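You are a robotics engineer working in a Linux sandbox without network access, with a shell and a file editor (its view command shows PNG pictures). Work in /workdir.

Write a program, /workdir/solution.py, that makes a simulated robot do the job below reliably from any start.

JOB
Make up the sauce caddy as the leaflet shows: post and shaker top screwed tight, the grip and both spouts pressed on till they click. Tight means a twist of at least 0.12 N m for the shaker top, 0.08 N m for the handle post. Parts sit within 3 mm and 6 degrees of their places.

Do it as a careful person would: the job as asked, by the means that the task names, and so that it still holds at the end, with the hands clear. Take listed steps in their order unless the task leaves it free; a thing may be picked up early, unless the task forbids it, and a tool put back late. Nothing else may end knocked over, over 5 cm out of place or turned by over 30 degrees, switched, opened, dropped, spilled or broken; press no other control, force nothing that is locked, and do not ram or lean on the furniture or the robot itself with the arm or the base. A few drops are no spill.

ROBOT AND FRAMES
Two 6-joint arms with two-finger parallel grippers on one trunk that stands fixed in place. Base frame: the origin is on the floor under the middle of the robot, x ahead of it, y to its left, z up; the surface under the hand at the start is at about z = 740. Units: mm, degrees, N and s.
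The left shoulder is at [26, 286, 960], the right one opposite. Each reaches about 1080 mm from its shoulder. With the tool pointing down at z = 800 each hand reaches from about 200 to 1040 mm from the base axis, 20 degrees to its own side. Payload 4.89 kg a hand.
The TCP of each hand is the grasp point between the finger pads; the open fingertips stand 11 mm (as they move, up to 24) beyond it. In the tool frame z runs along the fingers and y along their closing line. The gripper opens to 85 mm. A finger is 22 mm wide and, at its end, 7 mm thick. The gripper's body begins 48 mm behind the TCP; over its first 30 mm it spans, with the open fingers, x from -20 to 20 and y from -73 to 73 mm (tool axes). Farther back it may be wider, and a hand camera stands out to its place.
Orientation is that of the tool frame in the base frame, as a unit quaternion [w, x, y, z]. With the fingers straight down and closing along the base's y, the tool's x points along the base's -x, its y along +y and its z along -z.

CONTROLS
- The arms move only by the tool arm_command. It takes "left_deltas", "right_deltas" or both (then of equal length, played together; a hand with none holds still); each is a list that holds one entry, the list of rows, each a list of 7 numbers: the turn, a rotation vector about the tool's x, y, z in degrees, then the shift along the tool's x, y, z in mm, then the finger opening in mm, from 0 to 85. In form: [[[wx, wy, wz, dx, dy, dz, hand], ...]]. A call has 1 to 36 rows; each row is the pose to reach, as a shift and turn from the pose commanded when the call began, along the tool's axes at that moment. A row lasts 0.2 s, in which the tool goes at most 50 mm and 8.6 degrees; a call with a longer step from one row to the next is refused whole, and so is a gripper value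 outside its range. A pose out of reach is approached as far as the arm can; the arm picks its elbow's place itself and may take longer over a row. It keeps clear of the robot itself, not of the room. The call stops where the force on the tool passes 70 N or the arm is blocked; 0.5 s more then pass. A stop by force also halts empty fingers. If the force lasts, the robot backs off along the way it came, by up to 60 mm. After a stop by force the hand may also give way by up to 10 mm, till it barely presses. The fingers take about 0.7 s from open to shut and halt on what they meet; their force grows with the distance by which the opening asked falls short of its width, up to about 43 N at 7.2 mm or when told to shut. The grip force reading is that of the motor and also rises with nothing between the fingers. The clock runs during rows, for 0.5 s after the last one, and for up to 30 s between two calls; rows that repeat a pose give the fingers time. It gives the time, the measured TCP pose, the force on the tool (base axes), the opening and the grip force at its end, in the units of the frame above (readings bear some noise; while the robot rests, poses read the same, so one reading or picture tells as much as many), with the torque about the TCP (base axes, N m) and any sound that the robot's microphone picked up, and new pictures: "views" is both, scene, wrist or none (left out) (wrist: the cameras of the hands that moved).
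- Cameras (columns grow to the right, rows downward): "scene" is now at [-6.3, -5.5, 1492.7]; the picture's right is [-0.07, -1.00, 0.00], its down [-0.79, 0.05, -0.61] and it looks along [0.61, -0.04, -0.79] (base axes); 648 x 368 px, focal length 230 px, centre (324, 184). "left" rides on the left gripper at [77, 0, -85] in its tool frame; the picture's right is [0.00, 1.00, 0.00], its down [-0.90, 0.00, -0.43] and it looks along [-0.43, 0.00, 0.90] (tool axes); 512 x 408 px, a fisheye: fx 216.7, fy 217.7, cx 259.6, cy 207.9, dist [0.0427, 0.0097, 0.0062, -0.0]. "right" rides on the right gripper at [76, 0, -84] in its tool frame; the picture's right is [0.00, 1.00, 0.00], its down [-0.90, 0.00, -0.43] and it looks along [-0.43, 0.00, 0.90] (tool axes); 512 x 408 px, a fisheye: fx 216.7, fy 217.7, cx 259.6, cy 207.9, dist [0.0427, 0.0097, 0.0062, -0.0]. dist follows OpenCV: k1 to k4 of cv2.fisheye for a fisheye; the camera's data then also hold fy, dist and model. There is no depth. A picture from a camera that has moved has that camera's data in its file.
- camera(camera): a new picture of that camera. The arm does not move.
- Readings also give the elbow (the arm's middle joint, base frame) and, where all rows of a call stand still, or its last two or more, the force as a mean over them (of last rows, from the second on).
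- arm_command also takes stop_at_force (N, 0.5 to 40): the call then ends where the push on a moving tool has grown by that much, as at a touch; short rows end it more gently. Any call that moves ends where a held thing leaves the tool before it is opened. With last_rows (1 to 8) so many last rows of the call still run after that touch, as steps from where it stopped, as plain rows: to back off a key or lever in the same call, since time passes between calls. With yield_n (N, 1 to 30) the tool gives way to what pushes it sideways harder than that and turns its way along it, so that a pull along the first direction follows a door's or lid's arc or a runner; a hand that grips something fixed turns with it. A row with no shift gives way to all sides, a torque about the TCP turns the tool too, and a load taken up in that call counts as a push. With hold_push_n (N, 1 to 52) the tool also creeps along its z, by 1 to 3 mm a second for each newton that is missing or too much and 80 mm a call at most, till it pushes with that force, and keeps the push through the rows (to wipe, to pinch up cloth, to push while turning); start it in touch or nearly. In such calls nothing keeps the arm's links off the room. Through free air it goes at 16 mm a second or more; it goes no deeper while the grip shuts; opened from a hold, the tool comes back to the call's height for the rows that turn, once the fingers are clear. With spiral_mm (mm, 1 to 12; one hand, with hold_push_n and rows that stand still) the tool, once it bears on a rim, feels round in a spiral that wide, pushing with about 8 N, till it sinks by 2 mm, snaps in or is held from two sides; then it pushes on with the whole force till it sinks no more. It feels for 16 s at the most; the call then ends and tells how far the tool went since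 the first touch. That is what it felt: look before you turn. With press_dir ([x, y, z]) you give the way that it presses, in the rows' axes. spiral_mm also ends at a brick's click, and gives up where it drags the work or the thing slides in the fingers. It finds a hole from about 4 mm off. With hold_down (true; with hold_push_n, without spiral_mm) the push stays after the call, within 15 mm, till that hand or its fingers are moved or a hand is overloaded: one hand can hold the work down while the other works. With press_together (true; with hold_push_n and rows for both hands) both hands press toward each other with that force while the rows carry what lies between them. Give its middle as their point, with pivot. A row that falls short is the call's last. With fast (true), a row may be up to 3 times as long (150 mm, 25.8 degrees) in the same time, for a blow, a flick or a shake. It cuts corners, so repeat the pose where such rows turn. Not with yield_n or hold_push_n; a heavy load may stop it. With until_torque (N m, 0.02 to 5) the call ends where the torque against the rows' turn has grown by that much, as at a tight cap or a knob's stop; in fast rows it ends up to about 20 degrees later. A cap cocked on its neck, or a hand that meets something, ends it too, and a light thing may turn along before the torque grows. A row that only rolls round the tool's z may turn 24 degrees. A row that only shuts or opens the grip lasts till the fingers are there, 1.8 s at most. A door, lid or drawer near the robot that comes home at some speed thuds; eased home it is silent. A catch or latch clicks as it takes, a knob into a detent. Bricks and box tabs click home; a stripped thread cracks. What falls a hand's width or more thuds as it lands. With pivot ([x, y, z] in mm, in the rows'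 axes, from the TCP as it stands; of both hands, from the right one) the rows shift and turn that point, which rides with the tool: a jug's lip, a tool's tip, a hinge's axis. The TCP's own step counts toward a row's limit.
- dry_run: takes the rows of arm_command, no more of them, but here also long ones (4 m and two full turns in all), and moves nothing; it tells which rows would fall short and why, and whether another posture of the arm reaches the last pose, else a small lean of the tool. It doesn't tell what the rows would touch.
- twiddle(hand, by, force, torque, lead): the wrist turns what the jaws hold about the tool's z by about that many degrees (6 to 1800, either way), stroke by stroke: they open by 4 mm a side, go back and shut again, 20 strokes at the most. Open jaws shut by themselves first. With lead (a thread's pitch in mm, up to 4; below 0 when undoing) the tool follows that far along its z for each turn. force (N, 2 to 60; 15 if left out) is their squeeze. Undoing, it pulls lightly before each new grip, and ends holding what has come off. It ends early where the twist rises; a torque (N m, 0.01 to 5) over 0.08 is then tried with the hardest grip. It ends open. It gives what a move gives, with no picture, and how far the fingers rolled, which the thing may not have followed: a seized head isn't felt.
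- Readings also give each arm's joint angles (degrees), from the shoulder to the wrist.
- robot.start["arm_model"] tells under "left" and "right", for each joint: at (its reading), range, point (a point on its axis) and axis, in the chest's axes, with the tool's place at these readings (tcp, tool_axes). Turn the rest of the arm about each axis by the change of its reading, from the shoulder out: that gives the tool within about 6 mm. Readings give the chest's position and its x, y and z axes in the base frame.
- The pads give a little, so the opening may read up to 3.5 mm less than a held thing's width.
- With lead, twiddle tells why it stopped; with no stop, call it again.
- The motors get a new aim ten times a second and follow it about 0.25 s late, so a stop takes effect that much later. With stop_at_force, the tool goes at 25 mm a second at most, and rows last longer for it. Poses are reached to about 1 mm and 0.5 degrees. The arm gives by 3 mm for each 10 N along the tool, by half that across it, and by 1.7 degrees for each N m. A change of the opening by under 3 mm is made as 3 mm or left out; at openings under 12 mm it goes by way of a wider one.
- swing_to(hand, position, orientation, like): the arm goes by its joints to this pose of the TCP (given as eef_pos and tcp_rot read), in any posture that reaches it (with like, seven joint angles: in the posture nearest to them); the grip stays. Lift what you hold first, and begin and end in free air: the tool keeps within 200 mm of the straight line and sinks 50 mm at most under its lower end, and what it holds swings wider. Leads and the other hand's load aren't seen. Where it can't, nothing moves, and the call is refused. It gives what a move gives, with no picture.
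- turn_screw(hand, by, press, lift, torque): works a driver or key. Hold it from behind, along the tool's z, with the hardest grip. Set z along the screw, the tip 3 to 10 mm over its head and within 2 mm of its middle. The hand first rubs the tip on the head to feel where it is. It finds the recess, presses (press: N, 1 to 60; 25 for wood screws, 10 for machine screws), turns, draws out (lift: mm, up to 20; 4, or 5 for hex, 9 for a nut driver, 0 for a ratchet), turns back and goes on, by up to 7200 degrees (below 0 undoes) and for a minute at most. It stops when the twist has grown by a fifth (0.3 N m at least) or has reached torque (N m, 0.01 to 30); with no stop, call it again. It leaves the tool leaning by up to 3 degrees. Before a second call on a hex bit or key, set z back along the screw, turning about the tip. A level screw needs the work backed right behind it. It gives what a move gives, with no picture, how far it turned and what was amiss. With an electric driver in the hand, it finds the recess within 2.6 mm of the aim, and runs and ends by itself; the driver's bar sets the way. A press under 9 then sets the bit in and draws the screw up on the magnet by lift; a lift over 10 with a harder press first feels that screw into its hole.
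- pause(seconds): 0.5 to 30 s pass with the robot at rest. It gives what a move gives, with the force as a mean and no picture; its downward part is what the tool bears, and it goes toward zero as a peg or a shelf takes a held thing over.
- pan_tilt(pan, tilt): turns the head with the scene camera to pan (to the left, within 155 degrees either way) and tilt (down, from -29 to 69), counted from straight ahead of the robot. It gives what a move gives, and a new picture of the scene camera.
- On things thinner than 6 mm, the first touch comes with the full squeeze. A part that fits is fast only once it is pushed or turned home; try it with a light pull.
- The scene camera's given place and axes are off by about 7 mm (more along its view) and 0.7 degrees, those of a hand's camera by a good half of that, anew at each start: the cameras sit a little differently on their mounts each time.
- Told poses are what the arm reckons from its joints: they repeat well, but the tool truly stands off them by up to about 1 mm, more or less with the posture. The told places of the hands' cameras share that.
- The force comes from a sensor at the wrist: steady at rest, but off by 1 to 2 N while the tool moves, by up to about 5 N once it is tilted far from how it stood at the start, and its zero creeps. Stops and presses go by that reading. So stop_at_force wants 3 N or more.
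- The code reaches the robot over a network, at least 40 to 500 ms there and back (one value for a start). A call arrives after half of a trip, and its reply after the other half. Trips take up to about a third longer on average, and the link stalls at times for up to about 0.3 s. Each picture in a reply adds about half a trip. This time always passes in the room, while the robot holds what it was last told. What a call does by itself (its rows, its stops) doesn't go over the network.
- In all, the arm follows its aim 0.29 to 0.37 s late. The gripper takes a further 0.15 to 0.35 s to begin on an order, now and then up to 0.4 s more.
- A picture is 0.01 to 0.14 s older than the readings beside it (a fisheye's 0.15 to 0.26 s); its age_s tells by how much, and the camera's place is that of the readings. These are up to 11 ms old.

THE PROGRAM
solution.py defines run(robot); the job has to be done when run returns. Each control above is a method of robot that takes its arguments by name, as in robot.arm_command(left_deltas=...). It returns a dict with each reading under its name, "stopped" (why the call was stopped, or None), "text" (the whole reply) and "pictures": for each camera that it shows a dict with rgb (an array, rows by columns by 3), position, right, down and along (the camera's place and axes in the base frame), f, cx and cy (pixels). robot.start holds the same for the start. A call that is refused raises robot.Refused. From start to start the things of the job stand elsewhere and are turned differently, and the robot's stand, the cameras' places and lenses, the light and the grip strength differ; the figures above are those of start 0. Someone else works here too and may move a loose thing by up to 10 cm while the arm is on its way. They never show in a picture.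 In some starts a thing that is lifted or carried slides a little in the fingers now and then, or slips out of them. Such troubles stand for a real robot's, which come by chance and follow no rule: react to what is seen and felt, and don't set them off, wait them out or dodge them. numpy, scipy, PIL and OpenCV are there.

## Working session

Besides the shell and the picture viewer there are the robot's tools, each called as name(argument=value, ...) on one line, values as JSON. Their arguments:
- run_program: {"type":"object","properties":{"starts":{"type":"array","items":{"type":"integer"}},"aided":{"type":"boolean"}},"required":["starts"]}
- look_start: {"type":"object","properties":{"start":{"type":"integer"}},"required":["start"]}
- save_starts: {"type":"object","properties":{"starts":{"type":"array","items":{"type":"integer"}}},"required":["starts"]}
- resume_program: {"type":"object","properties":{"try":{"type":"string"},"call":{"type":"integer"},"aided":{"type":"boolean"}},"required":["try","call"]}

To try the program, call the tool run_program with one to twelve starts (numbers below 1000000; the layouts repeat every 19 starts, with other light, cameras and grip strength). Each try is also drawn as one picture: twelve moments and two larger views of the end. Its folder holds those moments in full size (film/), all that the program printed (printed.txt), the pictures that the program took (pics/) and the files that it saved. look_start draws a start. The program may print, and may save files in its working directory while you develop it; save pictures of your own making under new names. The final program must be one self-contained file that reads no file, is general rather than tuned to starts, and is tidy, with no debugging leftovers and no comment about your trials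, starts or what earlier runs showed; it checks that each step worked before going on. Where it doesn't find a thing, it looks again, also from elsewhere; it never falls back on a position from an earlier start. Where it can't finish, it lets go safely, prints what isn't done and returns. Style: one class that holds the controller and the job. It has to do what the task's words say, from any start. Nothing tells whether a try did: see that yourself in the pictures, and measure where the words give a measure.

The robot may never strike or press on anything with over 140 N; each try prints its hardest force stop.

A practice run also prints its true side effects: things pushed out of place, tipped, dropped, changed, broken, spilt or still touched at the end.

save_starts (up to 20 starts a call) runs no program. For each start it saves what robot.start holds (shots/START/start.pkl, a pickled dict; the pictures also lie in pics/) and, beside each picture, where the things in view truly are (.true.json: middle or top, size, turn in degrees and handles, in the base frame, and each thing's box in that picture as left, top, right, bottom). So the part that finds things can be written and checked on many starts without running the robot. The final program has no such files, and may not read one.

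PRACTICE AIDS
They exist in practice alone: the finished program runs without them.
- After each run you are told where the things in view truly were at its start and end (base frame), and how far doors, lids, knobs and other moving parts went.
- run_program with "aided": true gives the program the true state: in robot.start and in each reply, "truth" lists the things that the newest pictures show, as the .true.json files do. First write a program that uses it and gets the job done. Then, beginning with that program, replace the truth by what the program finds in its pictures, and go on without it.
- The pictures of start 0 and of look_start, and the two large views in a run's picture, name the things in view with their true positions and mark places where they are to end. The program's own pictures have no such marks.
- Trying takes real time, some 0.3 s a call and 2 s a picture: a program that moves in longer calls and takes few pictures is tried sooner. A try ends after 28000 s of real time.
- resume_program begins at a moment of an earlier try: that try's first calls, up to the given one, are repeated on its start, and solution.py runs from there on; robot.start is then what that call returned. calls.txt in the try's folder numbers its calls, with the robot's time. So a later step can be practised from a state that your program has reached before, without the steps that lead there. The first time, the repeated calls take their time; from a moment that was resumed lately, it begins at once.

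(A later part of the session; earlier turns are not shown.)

```bash
cd /workdir && cat src/b_vision.py
```

```text
# ------------------------------------------------------------------------------------------------------------ vision

def mounted(view, mount):
    """The view with its camera shifted and turned (mm and degrees, in its own axes) from where it is said to be."""
    position, axes = view.told
    return SimpleNamespace(**{**vars(view), "position": position + axes @ mount[:3],
                              "axes": axes @ Rotation.from_rotvec(mount[3:], degrees=True).as_matrix()})


def project(view, points):
    """Columns and rows at which the fisheye shows the points."""
    local = (points - view.position.astype(points.dtype)) @ view.axes.astype(points.dtype)
    radius = np.hypot(local[..., 0], local[..., 1]) + 1e-6
    angle = np.arctan2(radius, local[..., 2])
    k1, k2, k3, k4 = view.dist
    square = angle * angle
    scale = angle * (1 + square * (k1 + square * (k2 + square * (k3 + square * k4)))) / radius
    return local[..., :2] * scale[..., None] * view.focal + view.centre


def pixel_index(view, points):
    """Rows and columns for looking the points up; those outside the picture land on its border."""
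    pixels = (project(view, points) + 0.5).astype(int)
    return np.clip(pixels[..., 1], 0, view.clear.shape[0] - 1), np.clip(pixels[..., 0], 0, view.clear.shape[1] - 1)


def silhouette(view, solids, grow=0):
    """The pixels covered by convex solids, each given as a cloud of points."""
    mask = np.zeros(view.clear.shape, np.uint8)
    for points in solids:
        pixels = project(view, points)[(points - view.position) @ view.axes[:, 2] > 0]
        if len(pixels):
            cv2.fillConvexPoly(mask, cv2.convexHull(np.round(pixels).astype(np.int32)), 1)
    return cv2.dilate(mask, np.ones((2 * grow + 1, 2 * grow + 1), np.uint8)) > 0


def covered(view, places, grow):
    """The pixels covered by parts at the given places."""
    ring, solids = heading(np.arange(0, 360, 22.5)), []
    for name, (origin, axis) in places.items():
        circles = [origin + (ring * radius + Z * height) @ axes_about(axis).T for radius, height in PARTS[name].profile]
        solids += [np.vstack(pair) for pair in zip(circles, circles[1:])]
    return silhouette(view, solids, grow)


def make_view(picture, mount, gripper):
    """Wrap a hand camera's picture; `clear` marks the pixels that show the room rather than the gripper's points."""
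    log = np.log(cv2.GaussianBlur(np.asarray(picture["rgb"], np.float32), (0, 0), 0.7) + 10)
    red, green, blue = np.moveaxis(log, -1, 0)
    axes = np.array([picture[key] for key in ("right", "down", "along")], float).T
    view = mounted(SimpleNamespace(
        told=(np.array(picture["position"], float), axes), focal=np.float32([picture["f"], picture["fy"]]),
        centre=np.float32([picture["cx"], picture["cy"]]), dist=[float(k) for k in picture["dist"]], red=red,
        blue=blue, tones=np.stack([red - green, blue - green, (red + green + blue) / 3]), likeness={}), mount)
    clear = np.zeros(red.shape, np.uint8)
    cv2.circle(clear, tuple(int(c) for c in view.centre), int(1.12 * picture["f"]), 1, -1)
    gripper = gripper[(gripper - view.position) @ view.axes[:, 2] > 15]
    sizes = 8 * picture["f"] / np.linalg.norm(gripper - view.position, axis=1)
    for (column, row), size in zip(project(view, gripper), sizes):
        cv2.circle(clear, (int(column), int(row)), int(size), 0, -1)
    clear[[0, -1]] = clear[:, [0, -1]] = 0
    view.clear = clear > 0
    return view


def balance(view, tint=None):
    """Measure a view's tones against the table's, the bluest large area unless its tint is given; return that tint."""
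    tones = view.tones[:, view.clear]
    if tint is None:
        blueness = tones[1] - tones[0]
        tint = np.median(tones[:2, blueness > np.percentile(blueness, 92)], 1)
    for reach in (0.08, 0.06, 0.05):
        table = tones[:, np.hypot(*(tones[:2] - tint[:, None])) < reach]
        if table.shape[1] > 1500:
            tint = np.median(table[:2], 1)
    lightness = np.percentile((table if table.shape[1] > 300 else tones)[2], 55)
    view.tones = view.tones - np.float32([*tint, lightness])[:, None, None]
    return tint


def likeness(view, colour):
    """For each pixel, from 0 to 1, how well it fits a colour."""
    if colour not in view.likeness:
        (a0, b0), (a1, b1), spread, (darkest, lightest) = COLOURS[colour]
        a, b, light = view.tones[0] - a0, view.tones[1] - b0, view.tones[2]
        share = np.clip((a * (a1 - a0) + b * (b1 - b0)) / ((a1 - a0) ** 2 + (b1 - b0) ** 2), 0, 1)
        off = ((a - share * (a1 - a0)) ** 2 + (b - share * (b1 - b0)) ** 2) / spread ** 2
        off += ((light - np.clip(light, darkest, lightest)) / 0.22) ** 2
        fit = (np.exp(-0.5 * off) * view.clear).astype(np.float16)
        view.likeness[colour] = np.maximum(fit, likeness(view, "black gloss")) if colour == "black" else fit
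    return view.likeness[colour]


def seen_as(views, points, colour):
    """The mean likeness to a colour at each point, over the views that have it in sight."""
    total, count = 0.0, 1e-3
    for view in views:
        index = pixel_index(view, points)
        total, count = total + likeness(view, colour)[index].astype(np.float32), count + view.clear[index]
    return total / count


def grid(xs, ys, z):
    return np.stack(np.broadcast_arrays(xs[:, None], ys[None, :], z), -1).reshape(-1, 3)


def placed(frames, points):
    """Points given in the axes of a frame (x, y, yaw), for any number of frames."""
    frames = np.asarray(frames, points.dtype)[..., None, :3]
    cos, sin = np.cos(np.radians(frames[..., 2])), np.sin(np.radians(frames[..., 2]))
    u, v, z = points.T
    x, y = frames[..., 0] + u * cos - v * sin, frames[..., 1] + u * sin + v * cos
    return np.stack(np.broadcast_arrays(x, y, z), -1)


def climb(score, values, steps, halvings):
    """Pattern search for the values with the best score, halving the steps whenever it comes to rest."""
    offsets = np.stack(np.meshgrid(*[[0, -1, 1] if step else [0] for step in steps]), -1).reshape(-1, len(steps))
    for _ in range(40):
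        scores = score(values + offsets * steps)
        values = values + offsets[scores.argmax()] * steps
        if scores.argmax() == 0:
            steps, halvings = steps / 2, halvings - 1
            if halvings < 0:
                break
    return values, scores.max()


def find_table(views):
    """The near, far, right and left edge of the blue table top."""
    xs, ys = np.arange(150, 1150, 4.0), np.arange(-700, 700, 4.0)
    blue = np.max([seen_as([view], grid(xs, ys, TABLE), "table") for view in views], 0).reshape(len(xs), -1) > 0.6
    blue = cv2.morphologyEx(blue.astype(np.uint8), cv2.MORPH_OPEN, np.ones((5, 5), np.uint8))
    _, labels, stats, _ = cv2.connectedComponentsWithStats(blue)
    rows, columns = np.nonzero(blue & (stats[labels, cv2.CC_STAT_AREA] > 700))
    if len(rows) < 3000:
        raise RuntimeError("the table is not in sight")
    return np.r_[np.percentile(xs[rows], [0.3, 99.8]), np.percentile(ys[columns], [0.3, 99.7])]


def on_leaflet(across, up):
    """Points on the leaflet's face in its own axes; below zero, `up` runs out over the table."""
    return np.stack(np.broadcast_arrays(np.minimum(0.259 * up, up), across, TABLE + 0.966 * np.maximum(up, 0)), -1)


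def find_leaflet(views, table):
    """Look for the white sheet's lower margin, with no white before it and beside it."""
    along, ends, rises = np.linspace(-200, 200, 21), np.repeat([-1, 1], 4), np.tile([6, 14, 22, 30], 2)
    bands = [(on_leaflet(along, 5), 2), (on_leaflet(204 * ends, rises), 2), (on_leaflet(along, -5), -1),
             (on_leaflet(along, -12), -1), (on_leaflet(218 * ends, rises), -2)]

    def score(leaflets):
        return sum(weight * seen_as(views, placed(leaflets, band), "paper").sum(1) for band, weight in bands) / 58

    xs, ys = np.arange(table[0] + 150, table[1] + 1, 6), np.arange(table[2] + 150, table[3] - 149, 12)
    guesses = np.vstack([grid(xs, ys, yaw) for yaw in range(-9, 10, 3)])
    leaflet, share = climb(score, guesses[score(guesses).argmax()], np.array([3, 8, 1.0]), 3)
    if share < 0.45:
        raise RuntimeError("the leaflet is not in sight")
    return leaflet


def find_caddy(views, table):
    """Look for a wooden rectangle of the caddy's size on the table; which way round it stands is left open."""
    inside = grid(np.linspace(-98, 98, 8), np.linspace(-57, 57, 5), DECK)
    around = box_points((-117, 117), (-76, 76), (DECK, DECK), 24)
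    around = around[(abs(around[:, 0]) > 116) | (abs(around[:, 1]) > 75)]

    def score(caddies):
        return (seen_as(views, placed(caddies, inside), "wood").mean(1)
                - seen_as(views, placed(caddies, around), "wood").mean(1))

    cells = grid(np.arange(table[0] + 40, table[1] - 40, 12), np.arange(table[2] + 40, table[3] - 40, 12), DECK)
    cells = cells[np.argsort(-seen_as(views, cells, "wood"))[:400]]
    guesses = np.vstack([cells * [1, 1, 0] + Z * yaw for yaw in range(0, 180, 10)])
    caddy, share = climb(score, guesses[score(guesses).argmax()], np.array([6, 6, 4.0]), 2)
    if share < 0.3:
        raise RuntimeError("the caddy is not in sight")
    return caddy


def caddy_edges(caddy, eye):
    """Points and outward directions along the wells' rims and round the caddy as seen from an eye; which are rims."""
    ring, along = heading(np.arange(0, 360, 7.5)), np.linspace(-0.92, 0.92, 40)[:, None]
    points = [np.r_[PARTS[name].seat, DECK] + radius * ring for name, radius in WELLS.items()]
    normals = [ring] * len(WELLS)
    eye = np.r_[local_xy(caddy, *eye[:2]), 0]
    for side in range(4):
        out, half, length = heading(90.0 * side), CADDY_HALF[side % 2], CADDY_HALF[1 - side % 2]
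        height = TABLE if out @ eye > half else DECK
        points.append(out * half + along * length * heading(90.0 * side + 90) + Z * height)
        normals.append(np.tile(out, (len(along), 1)))
    points = np.vstack(points)
    return points, np.vstack(normals), np.arange(len(points)) < len(WELLS) * len(ring)


def find_edges(view, caddy, reach, rims):
    """Look across the caddy's expected edges, up to `reach` pixels each way, for where they really are.

    Returns the edge points in the caddy's axes, the pixels and directions found for them, and how many were in sight.
    """
    points, normals, is_rim = caddy_edges(caddy, view.position)
    pixels, ahead, aside = (project(view, placed(caddy, points + 0.1 * step))
                            for step in (0, normals, np.cross(Z, normals)))
    across = unit((aside - pixels)[:, ::-1] * [1, -1])
    across *= np.sign(np.sum(across * (ahead - pixels), 1))[:, None]
    offsets = np.arange(-reach - 2, reach + 2.01, 0.25)
    where = np.moveaxis(pixels[:, None] + offsets[:, None] * across[:, None], -1, 0)[::-1]
    red, blue = (map_coordinates(channel, where, order=1) for channel in (view.red, view.blue))
    slope = 4 * gaussian_filter1d(np.where(is_rim[:, None], red, blue - red), 2.5, axis=1, order=1)[:, 8:-8]
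    best = slope.argmax(1)
    in_sight = map_coordinates(view.free, where, order=0).all(1) & (rims | ~is_rim)
    found = in_sight & (slope.max(1) > np.where(is_rim, 0.03, 0.08)) & (best > 0) & (best < slope.shape[1] - 1)
    return points[found], (pixels + offsets[8 + best, None] * across)[found], across[found], in_sight.sum()


def fit_caddy(views, caddy, places, calibrate=False):
    """Move the caddy, and if asked the camera's mount, till its edges lie where the pictures show them.

    Also tells the number of edge points that the parts leave in sight, and the share of them that fit.
    """
    def cameras(values):
        return [mounted(view, values[3:]) for view in views] if calibrate else views

    def misses(values):
        return np.concatenate([np.sum((project(view, placed(values, points)) - pixels) * across, 1)
                               for view, (points, pixels, across, _) in zip(cameras(values), edges)])

    def costs(values):
        return np.r_[misses(values), (values - start) / [30, 30, 30, 8, 8, 8, 0.8, 0.8, 0.8][:len(start)]]

    for view in views:
        view.free = view.clear & ~covered(view, places, 4)
    values = start = np.r_[caddy, np.zeros(6 * calibrate)]
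    for reach, rims in ((16, False), (8, False), (4, True), (2, True), (2, True)):
        edges = [find_edges(view, values[:3], reach, rims) for view in cameras(values)]
        values = least_squares(costs, values, loss="soft_l1", f_scale=reach / 8, max_nfev=25).x
    in_sight = sum(edge[3] for edge in edges)
    return SimpleNamespace(caddy=values[:3], mount=values[3:], in_sight=in_sight,
                           share=np.sum(abs(misses(values)) < 0.8) / (in_sight + 1))


def set_backdrop(view, table, leaflet, caddy):
    """Note for each pixel how well it fits what would show there without the parts.

    `open` marks the pixels beside the leaflet, and `plain` those of them that show the table or the caddy.
    """
    near, far, right, left = table + [3, -3, 3, -3]
    corners = [[x, y, TABLE, 0, 0] for x, y in ((near, right), (near, left), (far, left), (far, right), (near, right))]
    outline = np.round(project(view, interpolate(corners, 20, 1)[:, :3])).astype(np.int32)
    on_table = cv2.fillPoly(np.zeros(view.clear.shape, np.uint8), [outline], 1) > 0
    box = box_points((-CADDY_HALF[0], CADDY_HALF[0]), (-CADDY_HALF[1], CADDY_HALF[1]), (TABLE, DECK), 30)
    on_caddy = silhouette(view, [placed(caddy, box)], 2)
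    strip = on_leaflet(np.linspace(0, 71, 5)[:, None], np.array([-2.0, 150, 300])).reshape(-1, 3)
    strip = np.vstack([strip, strip * [0, 1, 0] + [146, 0, TABLE]])
    view.open = view.clear & ~silhouette(view, [placed(leaflet, strip + [0, y, 0]) for y in range(-213, 213, 71)])
    view.plain = view.open & (on_table | on_caddy)
    grey = np.max([likeness(view, colour) for colour in ("paper", "white", "black", "pepper")], 0)
    view.backdrop = np.where(on_caddy, np.maximum(likeness(view, "wood"), likeness(view, "table")),
                             np.where(on_table, likeness(view, "table"), grey))


@lru_cache(maxsize=None)
def surface(name, pitch):
    """Evenly spread points on a part in its own axes, with their normals, areas and colours."""
    spec = PARTS[name]
    corners = np.vstack([[0, 0], spec.profile, [0, spec.height]])
    colours = [*spec.colours, "chilli" if name == "pot" else spec.colours[-1]]
    rings = []
    for low, high, colour in zip(corners, corners[1:], colours):
        length = np.linalg.norm(high - low)
        steps = max(1, round(length / pitch))
        for radius, height in low + (high - low) * (np.arange(steps)[:, None] + 0.5) / steps:
            count = max(3, round(2 * np.pi * radius / pitch))
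            ring = heading(np.arange(count) * 360 / count + 137.5 * len(rings))
            rings.append((ring * radius + Z * height, (ring * (high - low)[1] - Z * (high - low)[0]) / length,
                          np.full(count, 2 * np.pi * radius * length / steps / count), np.full(count, colour)))
    return [np.concatenate(column) for column in zip(*rings)]


@lru_cache(maxsize=None)
def attitudes(name):
    """The ways a part can rest, upright first: how far its axis is tilted, and how high its origin lies."""
    spec = PARTS[name]
    heights = np.arange(0.5, spec.height)
    centre = np.array([0, np.average(heights, weights=radius_at(name, heights) ** 2)])
    corners = np.vstack([spec.profile, spec.profile * [-1, 1]])
    hull = ConvexHull(corners)
    found = [(90.0, 7.0)] if name == "post" else []  # with its foot over the table's edge
    for (out, up, offset), ends in zip(hull.equations, corners[hull.simplices]):
        before, after = sorted((ends - centre) @ [up, -out])
        if out > -1e-6 and before < 1 and after > -1 and after - before > 5:
            found.append((np.degrees(np.arccos(np.clip(-up, -1, 1))), -offset))
    return [(tilt, height) for tilt, height in sorted(found) if tilt < 179 or spec.height < 100]


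def match(views, name, rest, frames, pitch):
    """Compare the views with a part at each frame (x and y of its middle, azimuth).

    `rest` is its tilt, the height of its origin over the ground, and the height of the ground.  Returns the pixels
    that have its colours, those that show the backdrop instead, and how many there are to judge by.
    """
    tilt, height, ground = rest
    points, normals, areas, colours = surface(name, pitch)
    turn = Rotation.from_euler("y", tilt, degrees=True).as_matrix()
    middle = Z * (ground + height + turn[2, 2] * PARTS[name].height / 2)
    points, normals = (points - Z * PARTS[name].height / 2) @ turn.T, normals @ turn.T
    if TABLE < ground < DECK:
        areas = areas * (points[:, 2] + middle[2] > DECK)
    kinds, kind = np.unique(colours, return_inverse=True)
    room_points = placed(frames, (points + middle).astype(np.float32))
    sums = 0
    for view in views:
        eye = np.stack(np.broadcast_arrays(*local_xy(frames.T, *view.position[:2]), view.position[2]), -1) - middle
        distance = np.linalg.norm(eye, axis=1, keepdims=True)
        facing = (eye @ normals.T - np.sum(points * normals, 1)) / distance
        index = pixel_index(view, room_points)
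        weight = np.maximum(facing, 0) * areas * (view.focal[0] / distance) ** 2 * view.free[index]
        if "steel" in kinds:  # bright only where it does not mirror the table
            weight *= 2 * facing * normals[:, 2] - eye[:, 2:] / distance > -0.2
        fit = np.choose(kind, [likeness(view, colour)[index] for colour in kinds])
        sums += np.sum(weight * [fit, view.backdrop[index], 0.4 + 0.6 * view.plain[index], np.ones(fit.shape)], 2)
    return SimpleNamespace(votes=sums[0] - sums[1], share=(sums[0] - sums[1]) / (sums[2] + 60),
                           colour=(sums[0] + 25) / (sums[3] + 50))


def find_spots(views, table, caddy, others):
    """The cells of the table and of the caddy's deck on which most views show something not yet accounted for."""
    cells = grid(np.arange(table[0] - 6, table[1], 6), np.arange(table[2] - 6, table[3] + 7, 6), TABLE)
    cells[:, 2] = ground_at(caddy, cells[:, 0], cells[:, 1])
    odd, seen = 0.0, 0.0
    for view in views:
        index = pixel_index(view, cells + Z * 10)
        counts = (view.plain & ~covered(view, others, 2))[index]
        odd, seen = odd + counts * (view.backdrop[index] < 0.5), seen + counts
    return cells[odd > 0.55 * seen + 0.3]


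def find_part(views, name, spots, resting, others):
    """Search round the spots (x, y, height of the ground) for a part in any of the given attitudes."""
    for view in views:
        view.free = view.open & ~covered(view, others, 1)
    guesses, fits = [], []
    for tilt, height in resting:
        azimuths = np.arange(0, 360, 10 if PARTS[name].height > 100 else 30) if 1 < tilt < 179 else [0]
        for ground in np.unique(spots[:, 2]):
            frames = np.vstack([spots[spots[:, 2] == ground] * [1, 1, 0] + Z * azimuth for azimuth in azimuths])
            shares = np.concatenate([match(views, name, (tilt, height, ground), batch, 9).share
                                     for batch in np.array_split(frames, len(frames) // 1000 + 1)])
            for _ in range(3):
                frame = frames[shares.argmax()]
                guesses.append((shares.max(), (tilt, height, ground), frame))
                turned = abs((frames[:, 2] - frame[2] + 180) % 360 - 180) > 45
                shares[(np.linalg.norm((frames - frame)[:, :2], axis=1) < 25) & ~turned] = -np.inf
    for _, rest, frame in sorted(guesses, key=lambda guess: -guess[0])[:1 + 2 * len(resting)]:
        frame, votes = climb(lambda frames: match(views, name, rest, frames, 3).votes, frame,
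                             np.array([3, 3, 4.0 * (1 < rest[0] < 179)]), 2)
        axis = heading(frame[2]) * np.sin(np.radians(rest[0])) + Z * np.cos(np.radians(rest[0]))
        origin = np.r_[frame[:2] - axis[:2] * PARTS[name].height / 2, rest[1] + rest[2]]
        fits.append(SimpleNamespace(place=(origin, axis), votes=votes, shares=[
            match(some, name, rest, frame[None], 3).share[0] for some in (views, views[-1:])]))
    best = max(fit.shares[0] for fit in fits)
    return max(fits, key=lambda fit: (fit.shares[0] > best - 0.15, fit.votes))


def find_again(views, name, place, others):
    """Search for a part close to where it was, resting as it did."""
    tilt, height = min(attitudes(name), key=lambda attitude: abs(attitude[0] - tilt_of(place)))
    x, y, _ = middle_of(name, place)
    spots = grid(x + np.arange(-12, 13, 6), y + np.arange(-12, 13, 6), np.round(place[0][2] - height, 1))
    return find_part(views, name, spots, [(tilt, height)], others)


def shows(views, name, origin, others):
    """How well the views have a part's colours where it would stand upright; 0.5 if they cannot tell."""
    for view in views:
        reach = np.linalg.norm((origin - view.position)[:2]) - 20
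        view.free = view.clear & ~covered(view, {
            other: place for other, place in others.items()
            if PARTS[other].host == name or np.linalg.norm((place[0] - view.position)[:2]) < reach}, 2)
    return match(views, name, (0, 0, origin[2]), origin[None] * [1, 1, 0], 3).colour[0]
```

```bash
cd /workdir && cat src/c_motion.py
```

```text
class SauceCaddyJob:
    """Drives the two arms and makes up the caddy.  A step that goes wrong raises RuntimeError and is tried again."""

    def __init__(self, robot):
        self.robot = robot
        self.reading = robot.start
        self.heard = []
        self.opening = {hand: min(85.0, robot.start[hand + "_gripper_width"]) for hand in HANDS}
        self.mount = {hand: np.zeros(6) for hand in HANDS}
        self.tint = {}         # the table's colour in each camera
        self.calibrated = False
        self.table = None      # near, far, right and left edge
        self.leaflet = None    # middle of its front foot and the heading into it
        self.caddy = None      # x, y, yaw
        self.places = {}       # every part that is known and not in a hand
        self.handled = set()   # parts that have been in a hand
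        self.seated = {}       # parts in their places, with how far they have been fastened
        self.held = None
        self.hand = HANDS[0]   # the hand that moved last
        self.mishaps = []      # hand and pose of each move that fell short or met something
        self.setbacks = 0

    # ------------------------------------------------------------------------------------------------------- moving

    def frame(self, hand):
        w, x, y, z = self.reading[hand + "_tcp_rot"]
        return np.array(self.reading[hand + "_eef_pos"], float), Rotation.from_quat([x, y, z, w]).as_matrix()

    def pose(self, hand):
        position, axes = self.frame(hand)
        yaw = np.degrees(np.arctan2(-axes[0, 1], axes[1, 1]))
        joints = self.reading[hand + "_joint angles"]
        yaw += 360 * np.round((SIDE[hand] * (joints[6] - joints[0]) - yaw) / 360)
        return np.r_[position, yaw, np.degrees(np.arctan2(axes[:, 2] @ heading(yaw), -axes[2, 2]))]

    def command(self, hand, rows, **options):
        """Play rows of turn and shift.  Any stop but an awaited touch is a setback."""
        rows = [[*map(float, row), float(self.opening[hand])] for row in rows]
        self.reading, self.hand = self.robot.arm_command(**{hand + "_deltas": [rows]}, **options), hand
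        if self.reading.get("heard"):
            self.heard.append(str(self.reading["heard"]))
        stop = self.reading["stopped"] or ""
        if self.held:
            label, width = PARTS[self.held.name].label, self.reading[self.held.hand + "_gripper_width"]
            if "left the tool" in stop or width < 2:
                self.held = None
                raise RuntimeError("the %s slipped out of the fingers" % label)
            if abs(width - self.held.width) > 3:
                self.held.width = width
                raise RuntimeError("the %s shifted in the fingers" % label)
        if stop and "as much as was asked" not in stop and "left the tool" not in stop and "spiral_mm" not in options:
            self.mishaps.append((hand, self.pose(hand)))
            raise RuntimeError(stop)
        return "as much as was asked" in stop

    def move(self, hand, *poses, step=45, **options):
        """Go through the poses in straight lines; tell whether a touch ended the move."""
        path = interpolate([self.pose(hand), *poses], step, 8)
        while len(path):
            count = 20 if np.ptp(path[:36, 3]) + np.ptp(path[:36, 4]) > 160 else 36
            leg, path = path[:count], path[count:]
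            position, axes = self.frame(hand)
            turns = Rotation.from_matrix(axes.T @ tool_axes(leg)).as_rotvec(degrees=True)
            if self.command(hand, np.c_[turns, (leg[:, :3] - position) @ axes], **options):
                return True
            if abs(self.pose(hand) - leg[-1]).max() > 8:
                self.mishaps.append((hand, np.asarray(poses[-1], float)))
                raise RuntimeError("the %s hand fell short" % hand)
        return False

    def feel(self, hand, pose, force=4, step=3):
        return self.move(hand, pose, step=step, stop_at_force=force)

    def rise(self, hand, height):
        self.move(hand, self.pose(hand) + UP * height, step=15)

    def fingers(self, hand, opening):
        self.opening[hand] = min(opening, 85)
        self.command(hand, [np.zeros(6)])
        return self.reading[hand + "_gripper_width"]

    def push(self, hand, force, turn=0.0, **options):
        """Push straight down, while turning the fingertips clockwise about the vertical."""
        down = self.frame(hand)[1].T @ -Z
        angles = np.linspace(0, turn, int(np.ceil(turn / 8)) + 1)[1:] if turn else np.zeros(6)
        if turn:
            options["pivot"] = [0.0, 0.0, float(tip_reach(self.reading[hand + "_gripper_width"]))]
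        self.command(hand, [[*down * angle, 0, 0, 0] for angle in angles], hold_push_n=force,
                     press_dir=down.tolist(), **options)

    def ease(self, hand):
        """Take the push off the tool."""
        lift = ARM_GIVE * max(self.reading[hand + "_contact_force"][2], 0) * (self.frame(hand)[1].T @ Z)
        self.command(hand, [[0, 0, 0, *lift * share] for share in (0.5, 1)])

    def twist(self, hand):
        """The torque about the vertical through the fingertips."""
        lever = self.frame(hand)[1][:, 2] * tip_reach(self.reading[hand + "_gripper_width"]) / 1000
        return self.reading[hand + "_ft_torque"][2] - np.cross(lever, self.reading[hand + "_contact_force"])[2]

    # ----------------------------------------------------------------------------------------------------- planning

    def home(self, name):
        return caddy_point(self.caddy, *PARTS[name].seat, TABLE + PARTS[name].home)

    def pillars(self, skip):
        """The parts and the stud as upright cylinders: x, y, radius, top."""
        pillars = [[*self.home("post")[:2], 3, DECK + 12]] if "post" not in skip else []
        for name, (origin, axis) in self.places.items():
            if name in skip:
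                continue
            profile = PARTS[name].profile
            if axis[2] > 0.9:
                pillars += [[*origin[:2], max(low[0], high[0]), origin[2] + high[1]]
                            for low, high in zip(profile, profile[1:]) if high[1] > low[1]]
            else:
                for height in np.arange(3, PARTS[name].height, 8):
                    centre, radius = origin + axis * height, radius_at(name, height)
                    pillars.append([*centre[:2], radius + 1, centre[2] + radius])
        return pillars

    def room_gap(self, points, skip):
        """How far each point stays from the wall, the leaflet, the caddy and the parts."""
        x, y, z = np.moveaxis(points, -1, 0)
        behind, across = local_xy(self.leaflet, x, y)
        to_leaflet = np.maximum(np.maximum(0.259 * (z - TABLE) - 0.966 * behind, abs(across) - 210), z - TABLE - 290)
        u, v = local_xy(self.caddy, x, y)
        to_caddy = np.maximum(np.maximum(abs(u) - CADDY_HALF[0], abs(v) - CADDY_HALF[1]), z - DECK)
        to_next_table = np.maximum(y - self.table[2] + 70, z - TABLE - 110)
        gap = np.minimum(np.minimum(self.table[1] - x, to_leaflet), np.minimum(to_caddy, to_next_table))
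        low, high = points.reshape(-1, 3).min(0) - 30, points.reshape(-1, 3).max(0) + 30
        for px, py, radius, top in self.pillars(skip):
            if top > low[2] and low[0] - radius < px < high[0] + radius and low[1] - radius < py < high[1] + radius:
                gap = np.minimum(gap, np.maximum(np.hypot(x - px, y - py) - radius, z - top))
        return gap

    def clearance(self, hand, poses, opening, skip=(), load=None):
        """The free space round the hand at each pose, up to 30 mm; far below zero where the arm cannot go."""
        poses = np.atleast_2d(poses)
        local = hand_points(round(opening))
        body = local[:, 2] < -30
        if load is not None:
            local, body = np.vstack([local, load]), np.r_[body, np.ones(len(load), bool)]
        points = (local @ np.swapaxes(tool_axes(poses), 1, 2) + poses[:, None, :3]).astype(np.float32)
        margin, balls = arm_posture(hand, poses)
        gap = np.minimum(self.room_gap(points, skip).min(1), points[:, body, 2].min(1) - TABLE)
        gap = np.minimum(gap, np.minimum(self.room_gap(balls, skip), balls[..., 2] - TABLE).min(1) - 48)
        return np.where(margin > 0, np.minimum(gap, 30), margin - 100)

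    def shunned(self, hand, poses):
        """For each pose, how often something has gone wrong close to it."""
        return sum((abs(poses - pose) < [50, 50, 120, 35, 11]).all(1) for who, pose in self.mishaps if who == hand)

    def merit(self, hand, poses, opening, skip):
        """How good each pose is to come down to: roomy, well within reach and with little turn of the wrist."""
        gap = np.minimum(self.clearance(hand, poses, opening, skip), self.clearance(hand, poses + UP * 30, opening, skip))
        reach = np.minimum(arm_posture(hand, poses)[0], arm_posture(hand, poses + UP * 130)[0])
        reach = np.minimum(reach, 25) / 5 - 10 * (reach < 0)
        room = np.minimum(gap, 12) + 3 * np.minimum(gap - 3, 0)
        return room + reach - abs(poses[:, 3]) / 100 - 10 * self.shunned(hand, poses)

    def route(self, hand, start, goal):
        """Up, across and down with room all the way: a load low over the table, an empty hand above all on it."""
        opening, load, high = self.opening[hand], None, TABLE + 160
        if self.held and self.held.hand == hand:
            opening, load, high = self.held.width, solid_points(self.held.name, self.held.place), TABLE
        low = min(start[2], goal[2])
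        first = max(low, high) if np.linalg.norm((goal - start)[:2]) > 30 else low
        best_gap, best = -np.inf, None
        for height in np.r_[np.arange(first, 1141, 20), np.arange(first - 20, low - 20, -20)]:
            for back in (0, 70, 140):
                corners = np.array([start, start, goal, goal])
                corners[:, 2] = np.maximum(corners[:, 2], height)
                corners[1:3, 0] = np.minimum(corners[1:3, 0], max(start[0], goal[0]) - back)
                corners = corners if back else corners[[0, 3]]
                gap = self.clearance(hand, np.vstack([corners[0], interpolate(corners, 15, 8)]), opening, load=load).min()
                if gap > best_gap + 1:
                    best_gap, best = gap, [*corners, goal]
                if gap >= 18:
                    return [*corners, goal]
        if best_gap < 0:
            raise RuntimeError("no free way for the %s hand" % hand)
        return best

    def travel(self, hand, goal):
        """Bring a hand over to a pose, with the other one out of its way."""
        self.park(HANDS[hand == "left"])
        self.move(hand, *self.route(hand, self.pose(hand), np.asarray(goal, float)))

    def park(self, hand):
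        goal = np.array([400, 500 * SIDE[hand], 1020, 0, 0.0])
        if np.linalg.norm(self.pose(hand) - goal) > 20:
            self.move(hand, *self.route(hand, self.pose(hand), goal))

    def plan_carry(self, name, origin, target):
        """Choose the hand, the lean and the two headings for taking an upright part to a target."""
        spec, yaws = PARTS[name], np.arange(-195, 196, 15.0)
        best = SimpleNamespace(merit=-np.inf)
        for lean in (0, 12, -12, 24, -24, -36, -48):
            for hand in HANDS:
                picks, puts = grasp_pose(name, origin, yaws, lean), grasp_pose(name, target, yaws, lean)
                at_pick = self.merit(hand, picks, spec.width + 18, (name,))
                at_put = self.merit(hand, puts, spec.width + 12, (name, spec.host))
                merit = at_pick.max() + at_put.max() - abs(lean) / 4
                if merit > best.merit:
                    best = SimpleNamespace(merit=merit, hand=hand, lean=lean, pick_yaw=yaws[at_pick.argmax()],
                                           put_yaw=yaws[at_put.argmax()])
            if best.merit > 28:
                break
        if best.merit < -20:
            raise RuntimeError("no room to take hold of the " + spec.label)
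        return best

    def free_spots(self, name):
        """A few places with room to set a part down, the nearest first; for the post also the empty caddy's deck."""
        near, far, right, left = self.table
        cells = grid(np.arange(near + 50, far - 50, 20), np.arange(right + 50, left - 50, 20), TABLE)
        cost = np.linalg.norm(cells - self.places[name][0], axis=1) - 8 * np.minimum(self.room_gap(cells, (name,)), 60)
        spots = [caddy_point(self.caddy, u, 6, DECK) for u in (-31, 31) if name == "post"]
        for _ in range(6):
            spots.append(cells[cost.argmin()])
            cost[np.linalg.norm(cells - spots[-1], axis=1) < 90] = np.inf
        return [spot for spot in spots if spot[2] == DECK or self.room_gap(spot[None], (name,))[0] > 32]

    def plan_stand(self, name):
        """Choose how to take a fallen part between the fingers and swing it upright, or nearer to it, on a free spot."""
        spec, (origin, axis) = PARTS[name], self.places[name]
        tilt, middle = tilt_of((origin, axis)), middle_of(name, (origin, axis))
        swing, width = min(tilt, 95 if tilt < 170 else 90), 2 * radius_at(name, spec.waist[0])
        azimuths = [np.degrees(np.arctan2(axis[1], axis[0]))] if tilt < 170 else range(-180, 180, 30)
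        picks = []
        for way, lean in [(1, lean) for lean in (-57, -45, -35, -25, -15, 0)] + [(-1, lean) for lean in (42, 35, 25, 15, 0)]:
            for rank, station in enumerate(spec.waist):
                point, angle = origin + axis * station, np.radians(lean)
                depth = (point[2] - ground_at(self.caddy, *point[:2]) - 1.5 - 11 * abs(np.sin(angle))) / np.cos(angle)
                yaws = np.add.outer(azimuths, [-360, 0, 360]).ravel() + 90 - 90 * way
                poses = pose_with([0, 0, tip_reach(width) - min(depth, 9)], point, yaws[abs(yaws) < 230], lean)
                picks += [(*pose, way, rank) for pose in poses]
        picks, spots, solid = np.array(picks), self.free_spots(name), solid_points(name, (origin, axis))
        yaws, best = np.arange(-160, 161, 20.0), SimpleNamespace(merit=-np.inf)
        for hand in HANDS:
            at_pick = self.merit(hand, picks[:, :5], width + 20, (name,)) - 2 * picks[:, 6]
            for index in np.argsort(-at_pick)[:20]:
                pick, lean = picks[index, :5], picks[index, 4] + picks[index, 5] * swing
                load = np.vstack([(solid - pick[:3]) @ tool_axes(pick), [[x, 0, tip_reach(width)] for x in (-12, 12)]])
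                local = (middle - pick[:3]) @ tool_axes(pick)
                height = -((load - local) @ tool_axes([0, 0, 0, 0, lean])[2]).min()
                for rank, spot in enumerate(spots):
                    if at_pick[index] + 16 - rank / 2 < best.merit:
                        break
                    puts = pose_with(local, spot + Z * height, yaws, lean)
                    merit = at_pick[index] + self.merit(hand, puts, width + 20, (name,)) - rank / 2
                    if merit.max() > best.merit:
                        best = SimpleNamespace(merit=merit.max(), hand=hand, pick=pick, put=puts[merit.argmax()],
                                               width=width, spot=spot, upright=swing == tilt)
        if best.merit < -20:
            raise RuntimeError("no room to stand up the " + spec.label)
        return best

    def plan_strokes(self, name, origin):
        """Choose the hand, the lean and the widest sweep of headings for screwing a part."""
        spec, yaws = PARTS[name], np.arange(-210, 211, 5.0)
        best = SimpleNamespace(merit=-np.inf)
        for lean in (0, 10, -10, 20, -20, 28, -28):
            for hand in HANDS:
                poses = grasp_pose(name, origin, yaws, lean)
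                gap = self.clearance(hand, poses, spec.width + 10, (name, spec.host))
                for need in (10, 6, 3):
                    run = longest_run((gap > need + 4 * self.shunned(hand, poses)) & (arm_posture(hand, poses)[0] > 4))
                    if run is None or run[0] == run[1]:
                        continue
                    middle, sweep = yaws[list(run)].mean(), min(yaws[run[1]] - yaws[run[0]], 180)
                    merit = min(sweep, 100) * (need + 2) / 12 - abs(lean) / 2 + 25 * (hand == self.hand)
                    if merit > best.merit:
                        best = SimpleNamespace(merit=merit, hand=hand, lean=lean, first=middle + sweep / 2, sweep=sweep)
        if best.merit == -np.inf:
            raise RuntimeError("no room to turn the " + spec.label)
        return best
```

```bash
cd /workdir && cat src/d_seeing.py src/x_dev.py src/z_main.py
```

```text
    # ------------------------------------------------------------------------------------------------------- seeing

    def look(self, hand):
        picture = self.robot.camera(camera=hand)["pictures"][hand]
        position, axes = self.frame(hand)
        points = hand_points(round(self.reading[hand + "_gripper_width"]))
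        view = make_view(picture, self.mount[hand], position + points[(points[:, 0] < 25) & (points[:, 2] > -95)] @ axes.T)
        view.hand = hand
        self.tint.setdefault(hand, balance(view, self.tint.get(hand)))
        if self.caddy is not None:
            set_backdrop(view, self.table, self.leaflet, self.caddy)
        return view

    def look_at(self, hand, point, yaw, distance):
        """Take a picture of a point from above, as near to the given heading and distance as there is room for."""
        options = np.array([(turn, farther, back, lean) for turn in (0, -25, 25, -50, 50) for farther in (0, 30, 60)
                            for back in (0, 40, 80, 130, 180) for lean in (0, -12, 12)])
        poses = np.array([pose_with(np.array([77, 0, -85]) + (distance + farther) * np.array([-0.23, 0, 0.97]),
                                    point - [back, 0, 0], np.clip(yaw + turn, -150, 150), lean)
                          for turn, farther, back, lean in options])
        gap = np.minimum(self.clearance(hand, poses, self.opening[hand]), 3 * arm_posture(hand, poses)[0])
        self.travel(hand, poses[np.argmax(20 * np.minimum(gap, 22) - abs(options) @ [1, 1, 1, 3] - 30 * self.shunned(hand, poses))])
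        return self.look(hand)

    def find_room(self):
        """From high above, find the table, the leaflet and roughly the caddy."""
        views, shift = [], (0, 60, -60)[self.setbacks % 3]
        for hand in HANDS:
            self.fingers(hand, 85)
            self.move(hand, np.r_[self.pose(hand)[:2], 1060, 0, 0], [500 + shift, 170 * SIDE[hand], 1060, 0, 0])
            views.append(self.look(hand))
        near, far, right, left = find_table(views)
        for hand, y in zip(HANDS, (max(left - 150, 170), min(right + 150, -170))):
            self.move(hand, [max(min(near + 230, far - 150), 480), y, 1060, 0, 0])
            views.append(self.look(hand))
        self.table = find_table(views)
        self.leaflet = find_leaflet(views, self.table)
        self.caddy = find_caddy(views, self.table)

    def sweep(self):
        """Pictures of the caddy from several sides and of the table's corners, by both hands."""
        views, turn = [], (0, 20, -20)[self.setbacks % 3]
        near, far, right, left = self.table
        for hand, y in zip(HANDS, (left - 120, right + 120)):
            self.park(hand)
            self.fingers(hand, 85)
            for yaw in (0, 70, -70):
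                views.append(self.look_at(hand, caddy_point(self.caddy, 0, 0, DECK), yaw + turn, 260))
            for x in (far - 130, near + 160):
                views.append(self.look_at(hand, np.array([x, y, TABLE]), turn, 320))
        return views

    def calibrate(self, views):
        """Fit each camera's mount to the empty caddy, and tell by its wells which way round the caddy stands."""
        rough = find_caddy(views, self.table)
        fits = max(([fit_caddy([view for view in views if view.hand == hand], rough + Z * yaw, {}, True)
                     for hand in HANDS] for yaw in (0, 180)), key=lambda fits: fits[0].share + fits[1].share)
        if min(fit.share for fit in fits) < 0.55:
            raise RuntimeError("the caddy's edges are not clear")
        self.mount = {hand: fit.mount for hand, fit in zip(HANDS, fits)}
        self.caddy, self.calibrated = (fits[0].caddy + fits[1].caddy) / 2, True
        views[:] = [mounted(view, self.mount[view.hand]) for view in views]
        self.table = find_table(views)
        self.leaflet = find_leaflet(views, self.table)

    def set_caddy(self, caddy):
        """Take on a new pose of the caddy, with all that sits in it."""
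        for name in self.seated:
            self.places[name] = (placed(caddy, np.r_[local_xy(self.caddy, *self.places[name][0][:2]),
                                                     self.places[name][0][2]][None])[0], Z)
        self.caddy = caddy

    def track_caddy(self, view):
        """Keep up with small shifts of the caddy; a view that shows little of it only serves to notice large ones."""
        in_hand = {self.held.name: self.held_place()} if self.held else {}
        fit = fit_caddy([view], self.caddy, {**self.places, **in_hand})
        shift = abs(fit.caddy - self.caddy).max()
        if fit.in_sight > 50 and (fit.share < 0.3 or shift > 10):
            raise RuntimeError("the caddy is not where it was")
        if fit.in_sight > 150 and fit.share > 0.7:
            self.set_caddy(fit.caddy)

    def others(self, name):
        return {other: place for other, place in self.places.items() if other != name}

    def survey(self):
        """Look over the whole table and note where everything is."""
        if not self.calibrated:
            self.caddy = None
            self.find_room()
        views = self.sweep()
        if not self.calibrated:
            self.calibrate(views)
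        else:
            fit = fit_caddy(views, self.caddy, self.places)
            if fit.share < 0.5:
                rough = find_caddy(views, self.table)
                rough[2] = self.caddy[2] + (rough[2] - self.caddy[2] + 90) % 180 - 90
                self.set_caddy(rough)
                fit = fit_caddy(views, self.caddy, self.places)
            self.set_caddy(fit.caddy)
        for view in views:
            set_backdrop(view, self.table, self.leaflet, self.caddy)
        for name, place in list(self.places.items()):
            if name in self.seated:
                if shows(views, name, place[0], self.others(name)) < 0.3:
                    del self.places[name], self.seated[name]
                continue
            found = find_again(views, name, self.places.pop(name), self.places)
            if found.shares[0] > 0.55:
                self.places[name] = found.place
        missing = [PARTS[name].label for name in LARGEST_FIRST if name not in self.places and not self.search(views, name)]
        if missing:
            raise RuntimeError("not in sight: " + ", ".join(missing))

    def search(self, views, name):
        """Look for a part all over the table and the caddy.  One not yet handled most likely rests as it was laid out."""
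        spots = find_spots(views, self.table, self.caddy, self.places)
        seats = [self.home(well) for well in WELLS if well not in self.seated]
        if PARTS[name].host in self.seated:
            seats.append(self.home(name) + Z * 2)
        resting = attitudes(name)
        tries = [(np.vstack([spots, *seats]), resting)]
        if name not in self.handled and len(spots):
            tries.insert(0, (spots, resting[1:] if name == "post" else resting[:1]))
        for spots, resting in tries:
            found = find_part(views, name, spots, resting, self.places)
            if found.shares[0] > 0.42:
                self.places[name] = found.place
                return True
        return False

    def confirm(self, name, views):
        """Check in the last of some close views that a part is still there, and correct its place by all of them."""
        found = find_again(views, name, self.places[name], self.others(name))
        shift = np.linalg.norm(middle_of(name, found.place) - middle_of(name, self.places[name]))
        if found.shares[1] < 0.3 or shift > 12:
            raise RuntimeError("the %s is not where it was" % PARTS[name].label)
        self.places[name] = found.place
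        return found.place[0]

    def verify(self, name):
        """Look at a fitted part."""
        hand = self.hand
        view = self.look_at(hand, middle_of(name, self.places[name]), self.pose(hand)[3], 230)
        self.track_caddy(view)
        if shows([view], name, self.places[name][0], self.others(name)) < 0.35:
            raise RuntimeError("the %s is not seen in its place" % PARTS[name].label)

import pickle, time, traceback
np.set_printoptions(suppress=True,precision=1,linewidth=200)
FULL={'soy':'soy bottle','vinegar':'vinegar bottle','pot':'chilli pot','shaker':'pepper shaker','picks':'toothpick holder','lid':'chilli pot lid','post':'handle post','grip':'handle grip','red':'red spout','yellow':'yellow spout','top':'shaker top'}
_shows,_find_part,_fit_caddy=shows,find_part,fit_caddy
def shows(views,name,*a):
    r=_shows(views,name,*a); print('    shows',name,len(views),'%.2f'%r); return r
def find_part(views,name,spots,*a):
    r=_find_part(views,name,spots,*a); m=middle_of(name,r.place); t=JOB.truth.get(FULL[name])
    print('    find',name,len(views),len(spots),m,'tilt %.0f'%tilt_of(r.place),'%.2f %.2f'%tuple(r.shares),*(('err',m-t['centre'],t['tilt']) if t else ())); return r
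def fit_caddy(views,*a):
    r=_fit_caddy(views,*a); t=JOB.truth.get('wooden caddy'); print('    caddy',len(views),r.caddy,r.mount,r.in_sight,'%.2f'%r.share,(t['centre'],t['yaw']) if t else ''); return r
class Spy:
    def __init__(s,r): s.r=r; s.start=r.start; s.Refused=r.Refused; s.n=0
    def arm_command(s,**k):
        s.n+=1; return s.r.arm_command(**k)
    def camera(s,camera):
        s.n+=1; rep=s.r.camera(camera=camera); j=JOB
        for x in rep.get('truth') or []: j.truth[x['name']]=x
        p=dict(rep['pictures'][camera]); p['rgb']=cv2.imencode('.png',p['rgb'])[1].tobytes()
        j.log.append(dict(tag=j.tag,call=s.n,hand=camera,pic=p,truth=dict(j.truth),reading={k:v for k,v in j.reading.items() if k not in('pictures','truth','arm_model')},held=j.held and (j.held.name,j.held.place),places=dict(j.places),mount=j.mount,room=(j.table,j.leaflet,j.caddy),seated=list(j.seated),tint=dict(j.tint)))
        return rep
class Dev(SauceCaddyJob):
    def __init__(self,robot):
        super().__init__(Spy(robot)); self.log=[]; self.truth={}; self.tag='start'
    def trace(self,tag,h):
        l=self.reading; print('   ',tag,'call',self.robot.n,'t',l['time_s'],h,self.pose(h),'F',l[h+'_contact_force'],'w',l[h+'_gripper_width'],l.get('heard',''))
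    def step(self,tag): self.tag=tag; print('==',tag,'call',self.robot.n,'t',self.reading['time_s'],'pic',len(self.log))
    def survey(self): self.step('survey'); super().survey()
    def stand_up(self,n): self.step('stand '+n); super().stand_up(n)
    def fetch(self,n): self.step('fetch '+n); return super().fetch(n)
    def insert(self,n,p): self.step('aim '+n); print('   ',p); super().insert(n,p)
    def verify(self,n): self.step('verify '+n); super().verify(n)
    def plan_stand(self,n): p=super().plan_stand(n); print('   ',p); return p
    def plan_strokes(self,*a): p=super().plan_strokes(*a); print('   ',p); return p
    def feel(self,hand,pose,**kw):
        r=super().feel(hand,pose,**kw)
        if self.held: print('    feel',self.held.name,r,self.held_place()[0]-self.home(self.held.name),self.reading[hand+'_contact_force'])
        return r
    def push(self,hand,force,turn=0.0,**kw):
        t=self.twist(hand); super().push(hand,force,turn,**kw); self.trace('push %d turn %d twist %.3f'%(force,turn,self.twist(hand)-t),hand)
    def let_go(self):
        print('  in',self.tag,self.robot.n,self.hand,self.pose(self.hand),self.heard[-1:]); super().let_go()
def run(robot):
    global JOB
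    import io,contextlib
    JOB=j=Dev(robot); out=io.StringIO(); t0=time.process_time()
    with contextlib.redirect_stdout(out):
        try: j.run()
        except Exception: traceback.print_exc(file=out)
    pickle.dump(j.log,open('log.pkl','wb')); open('trace.txt','w').write(out.getvalue())
    L=out.getvalue().splitlines()
    for l in L:
        if not l.startswith(('    ','==')): print(l[:200])
    print('cpu %.0f'%(time.process_time()-t0),'pecks',{n:k for n in PARTS for k in [sum(l.startswith('    feel '+n) for l in L)] if k>2})


def run(robot):
    SauceCaddyJob(robot).run()
```

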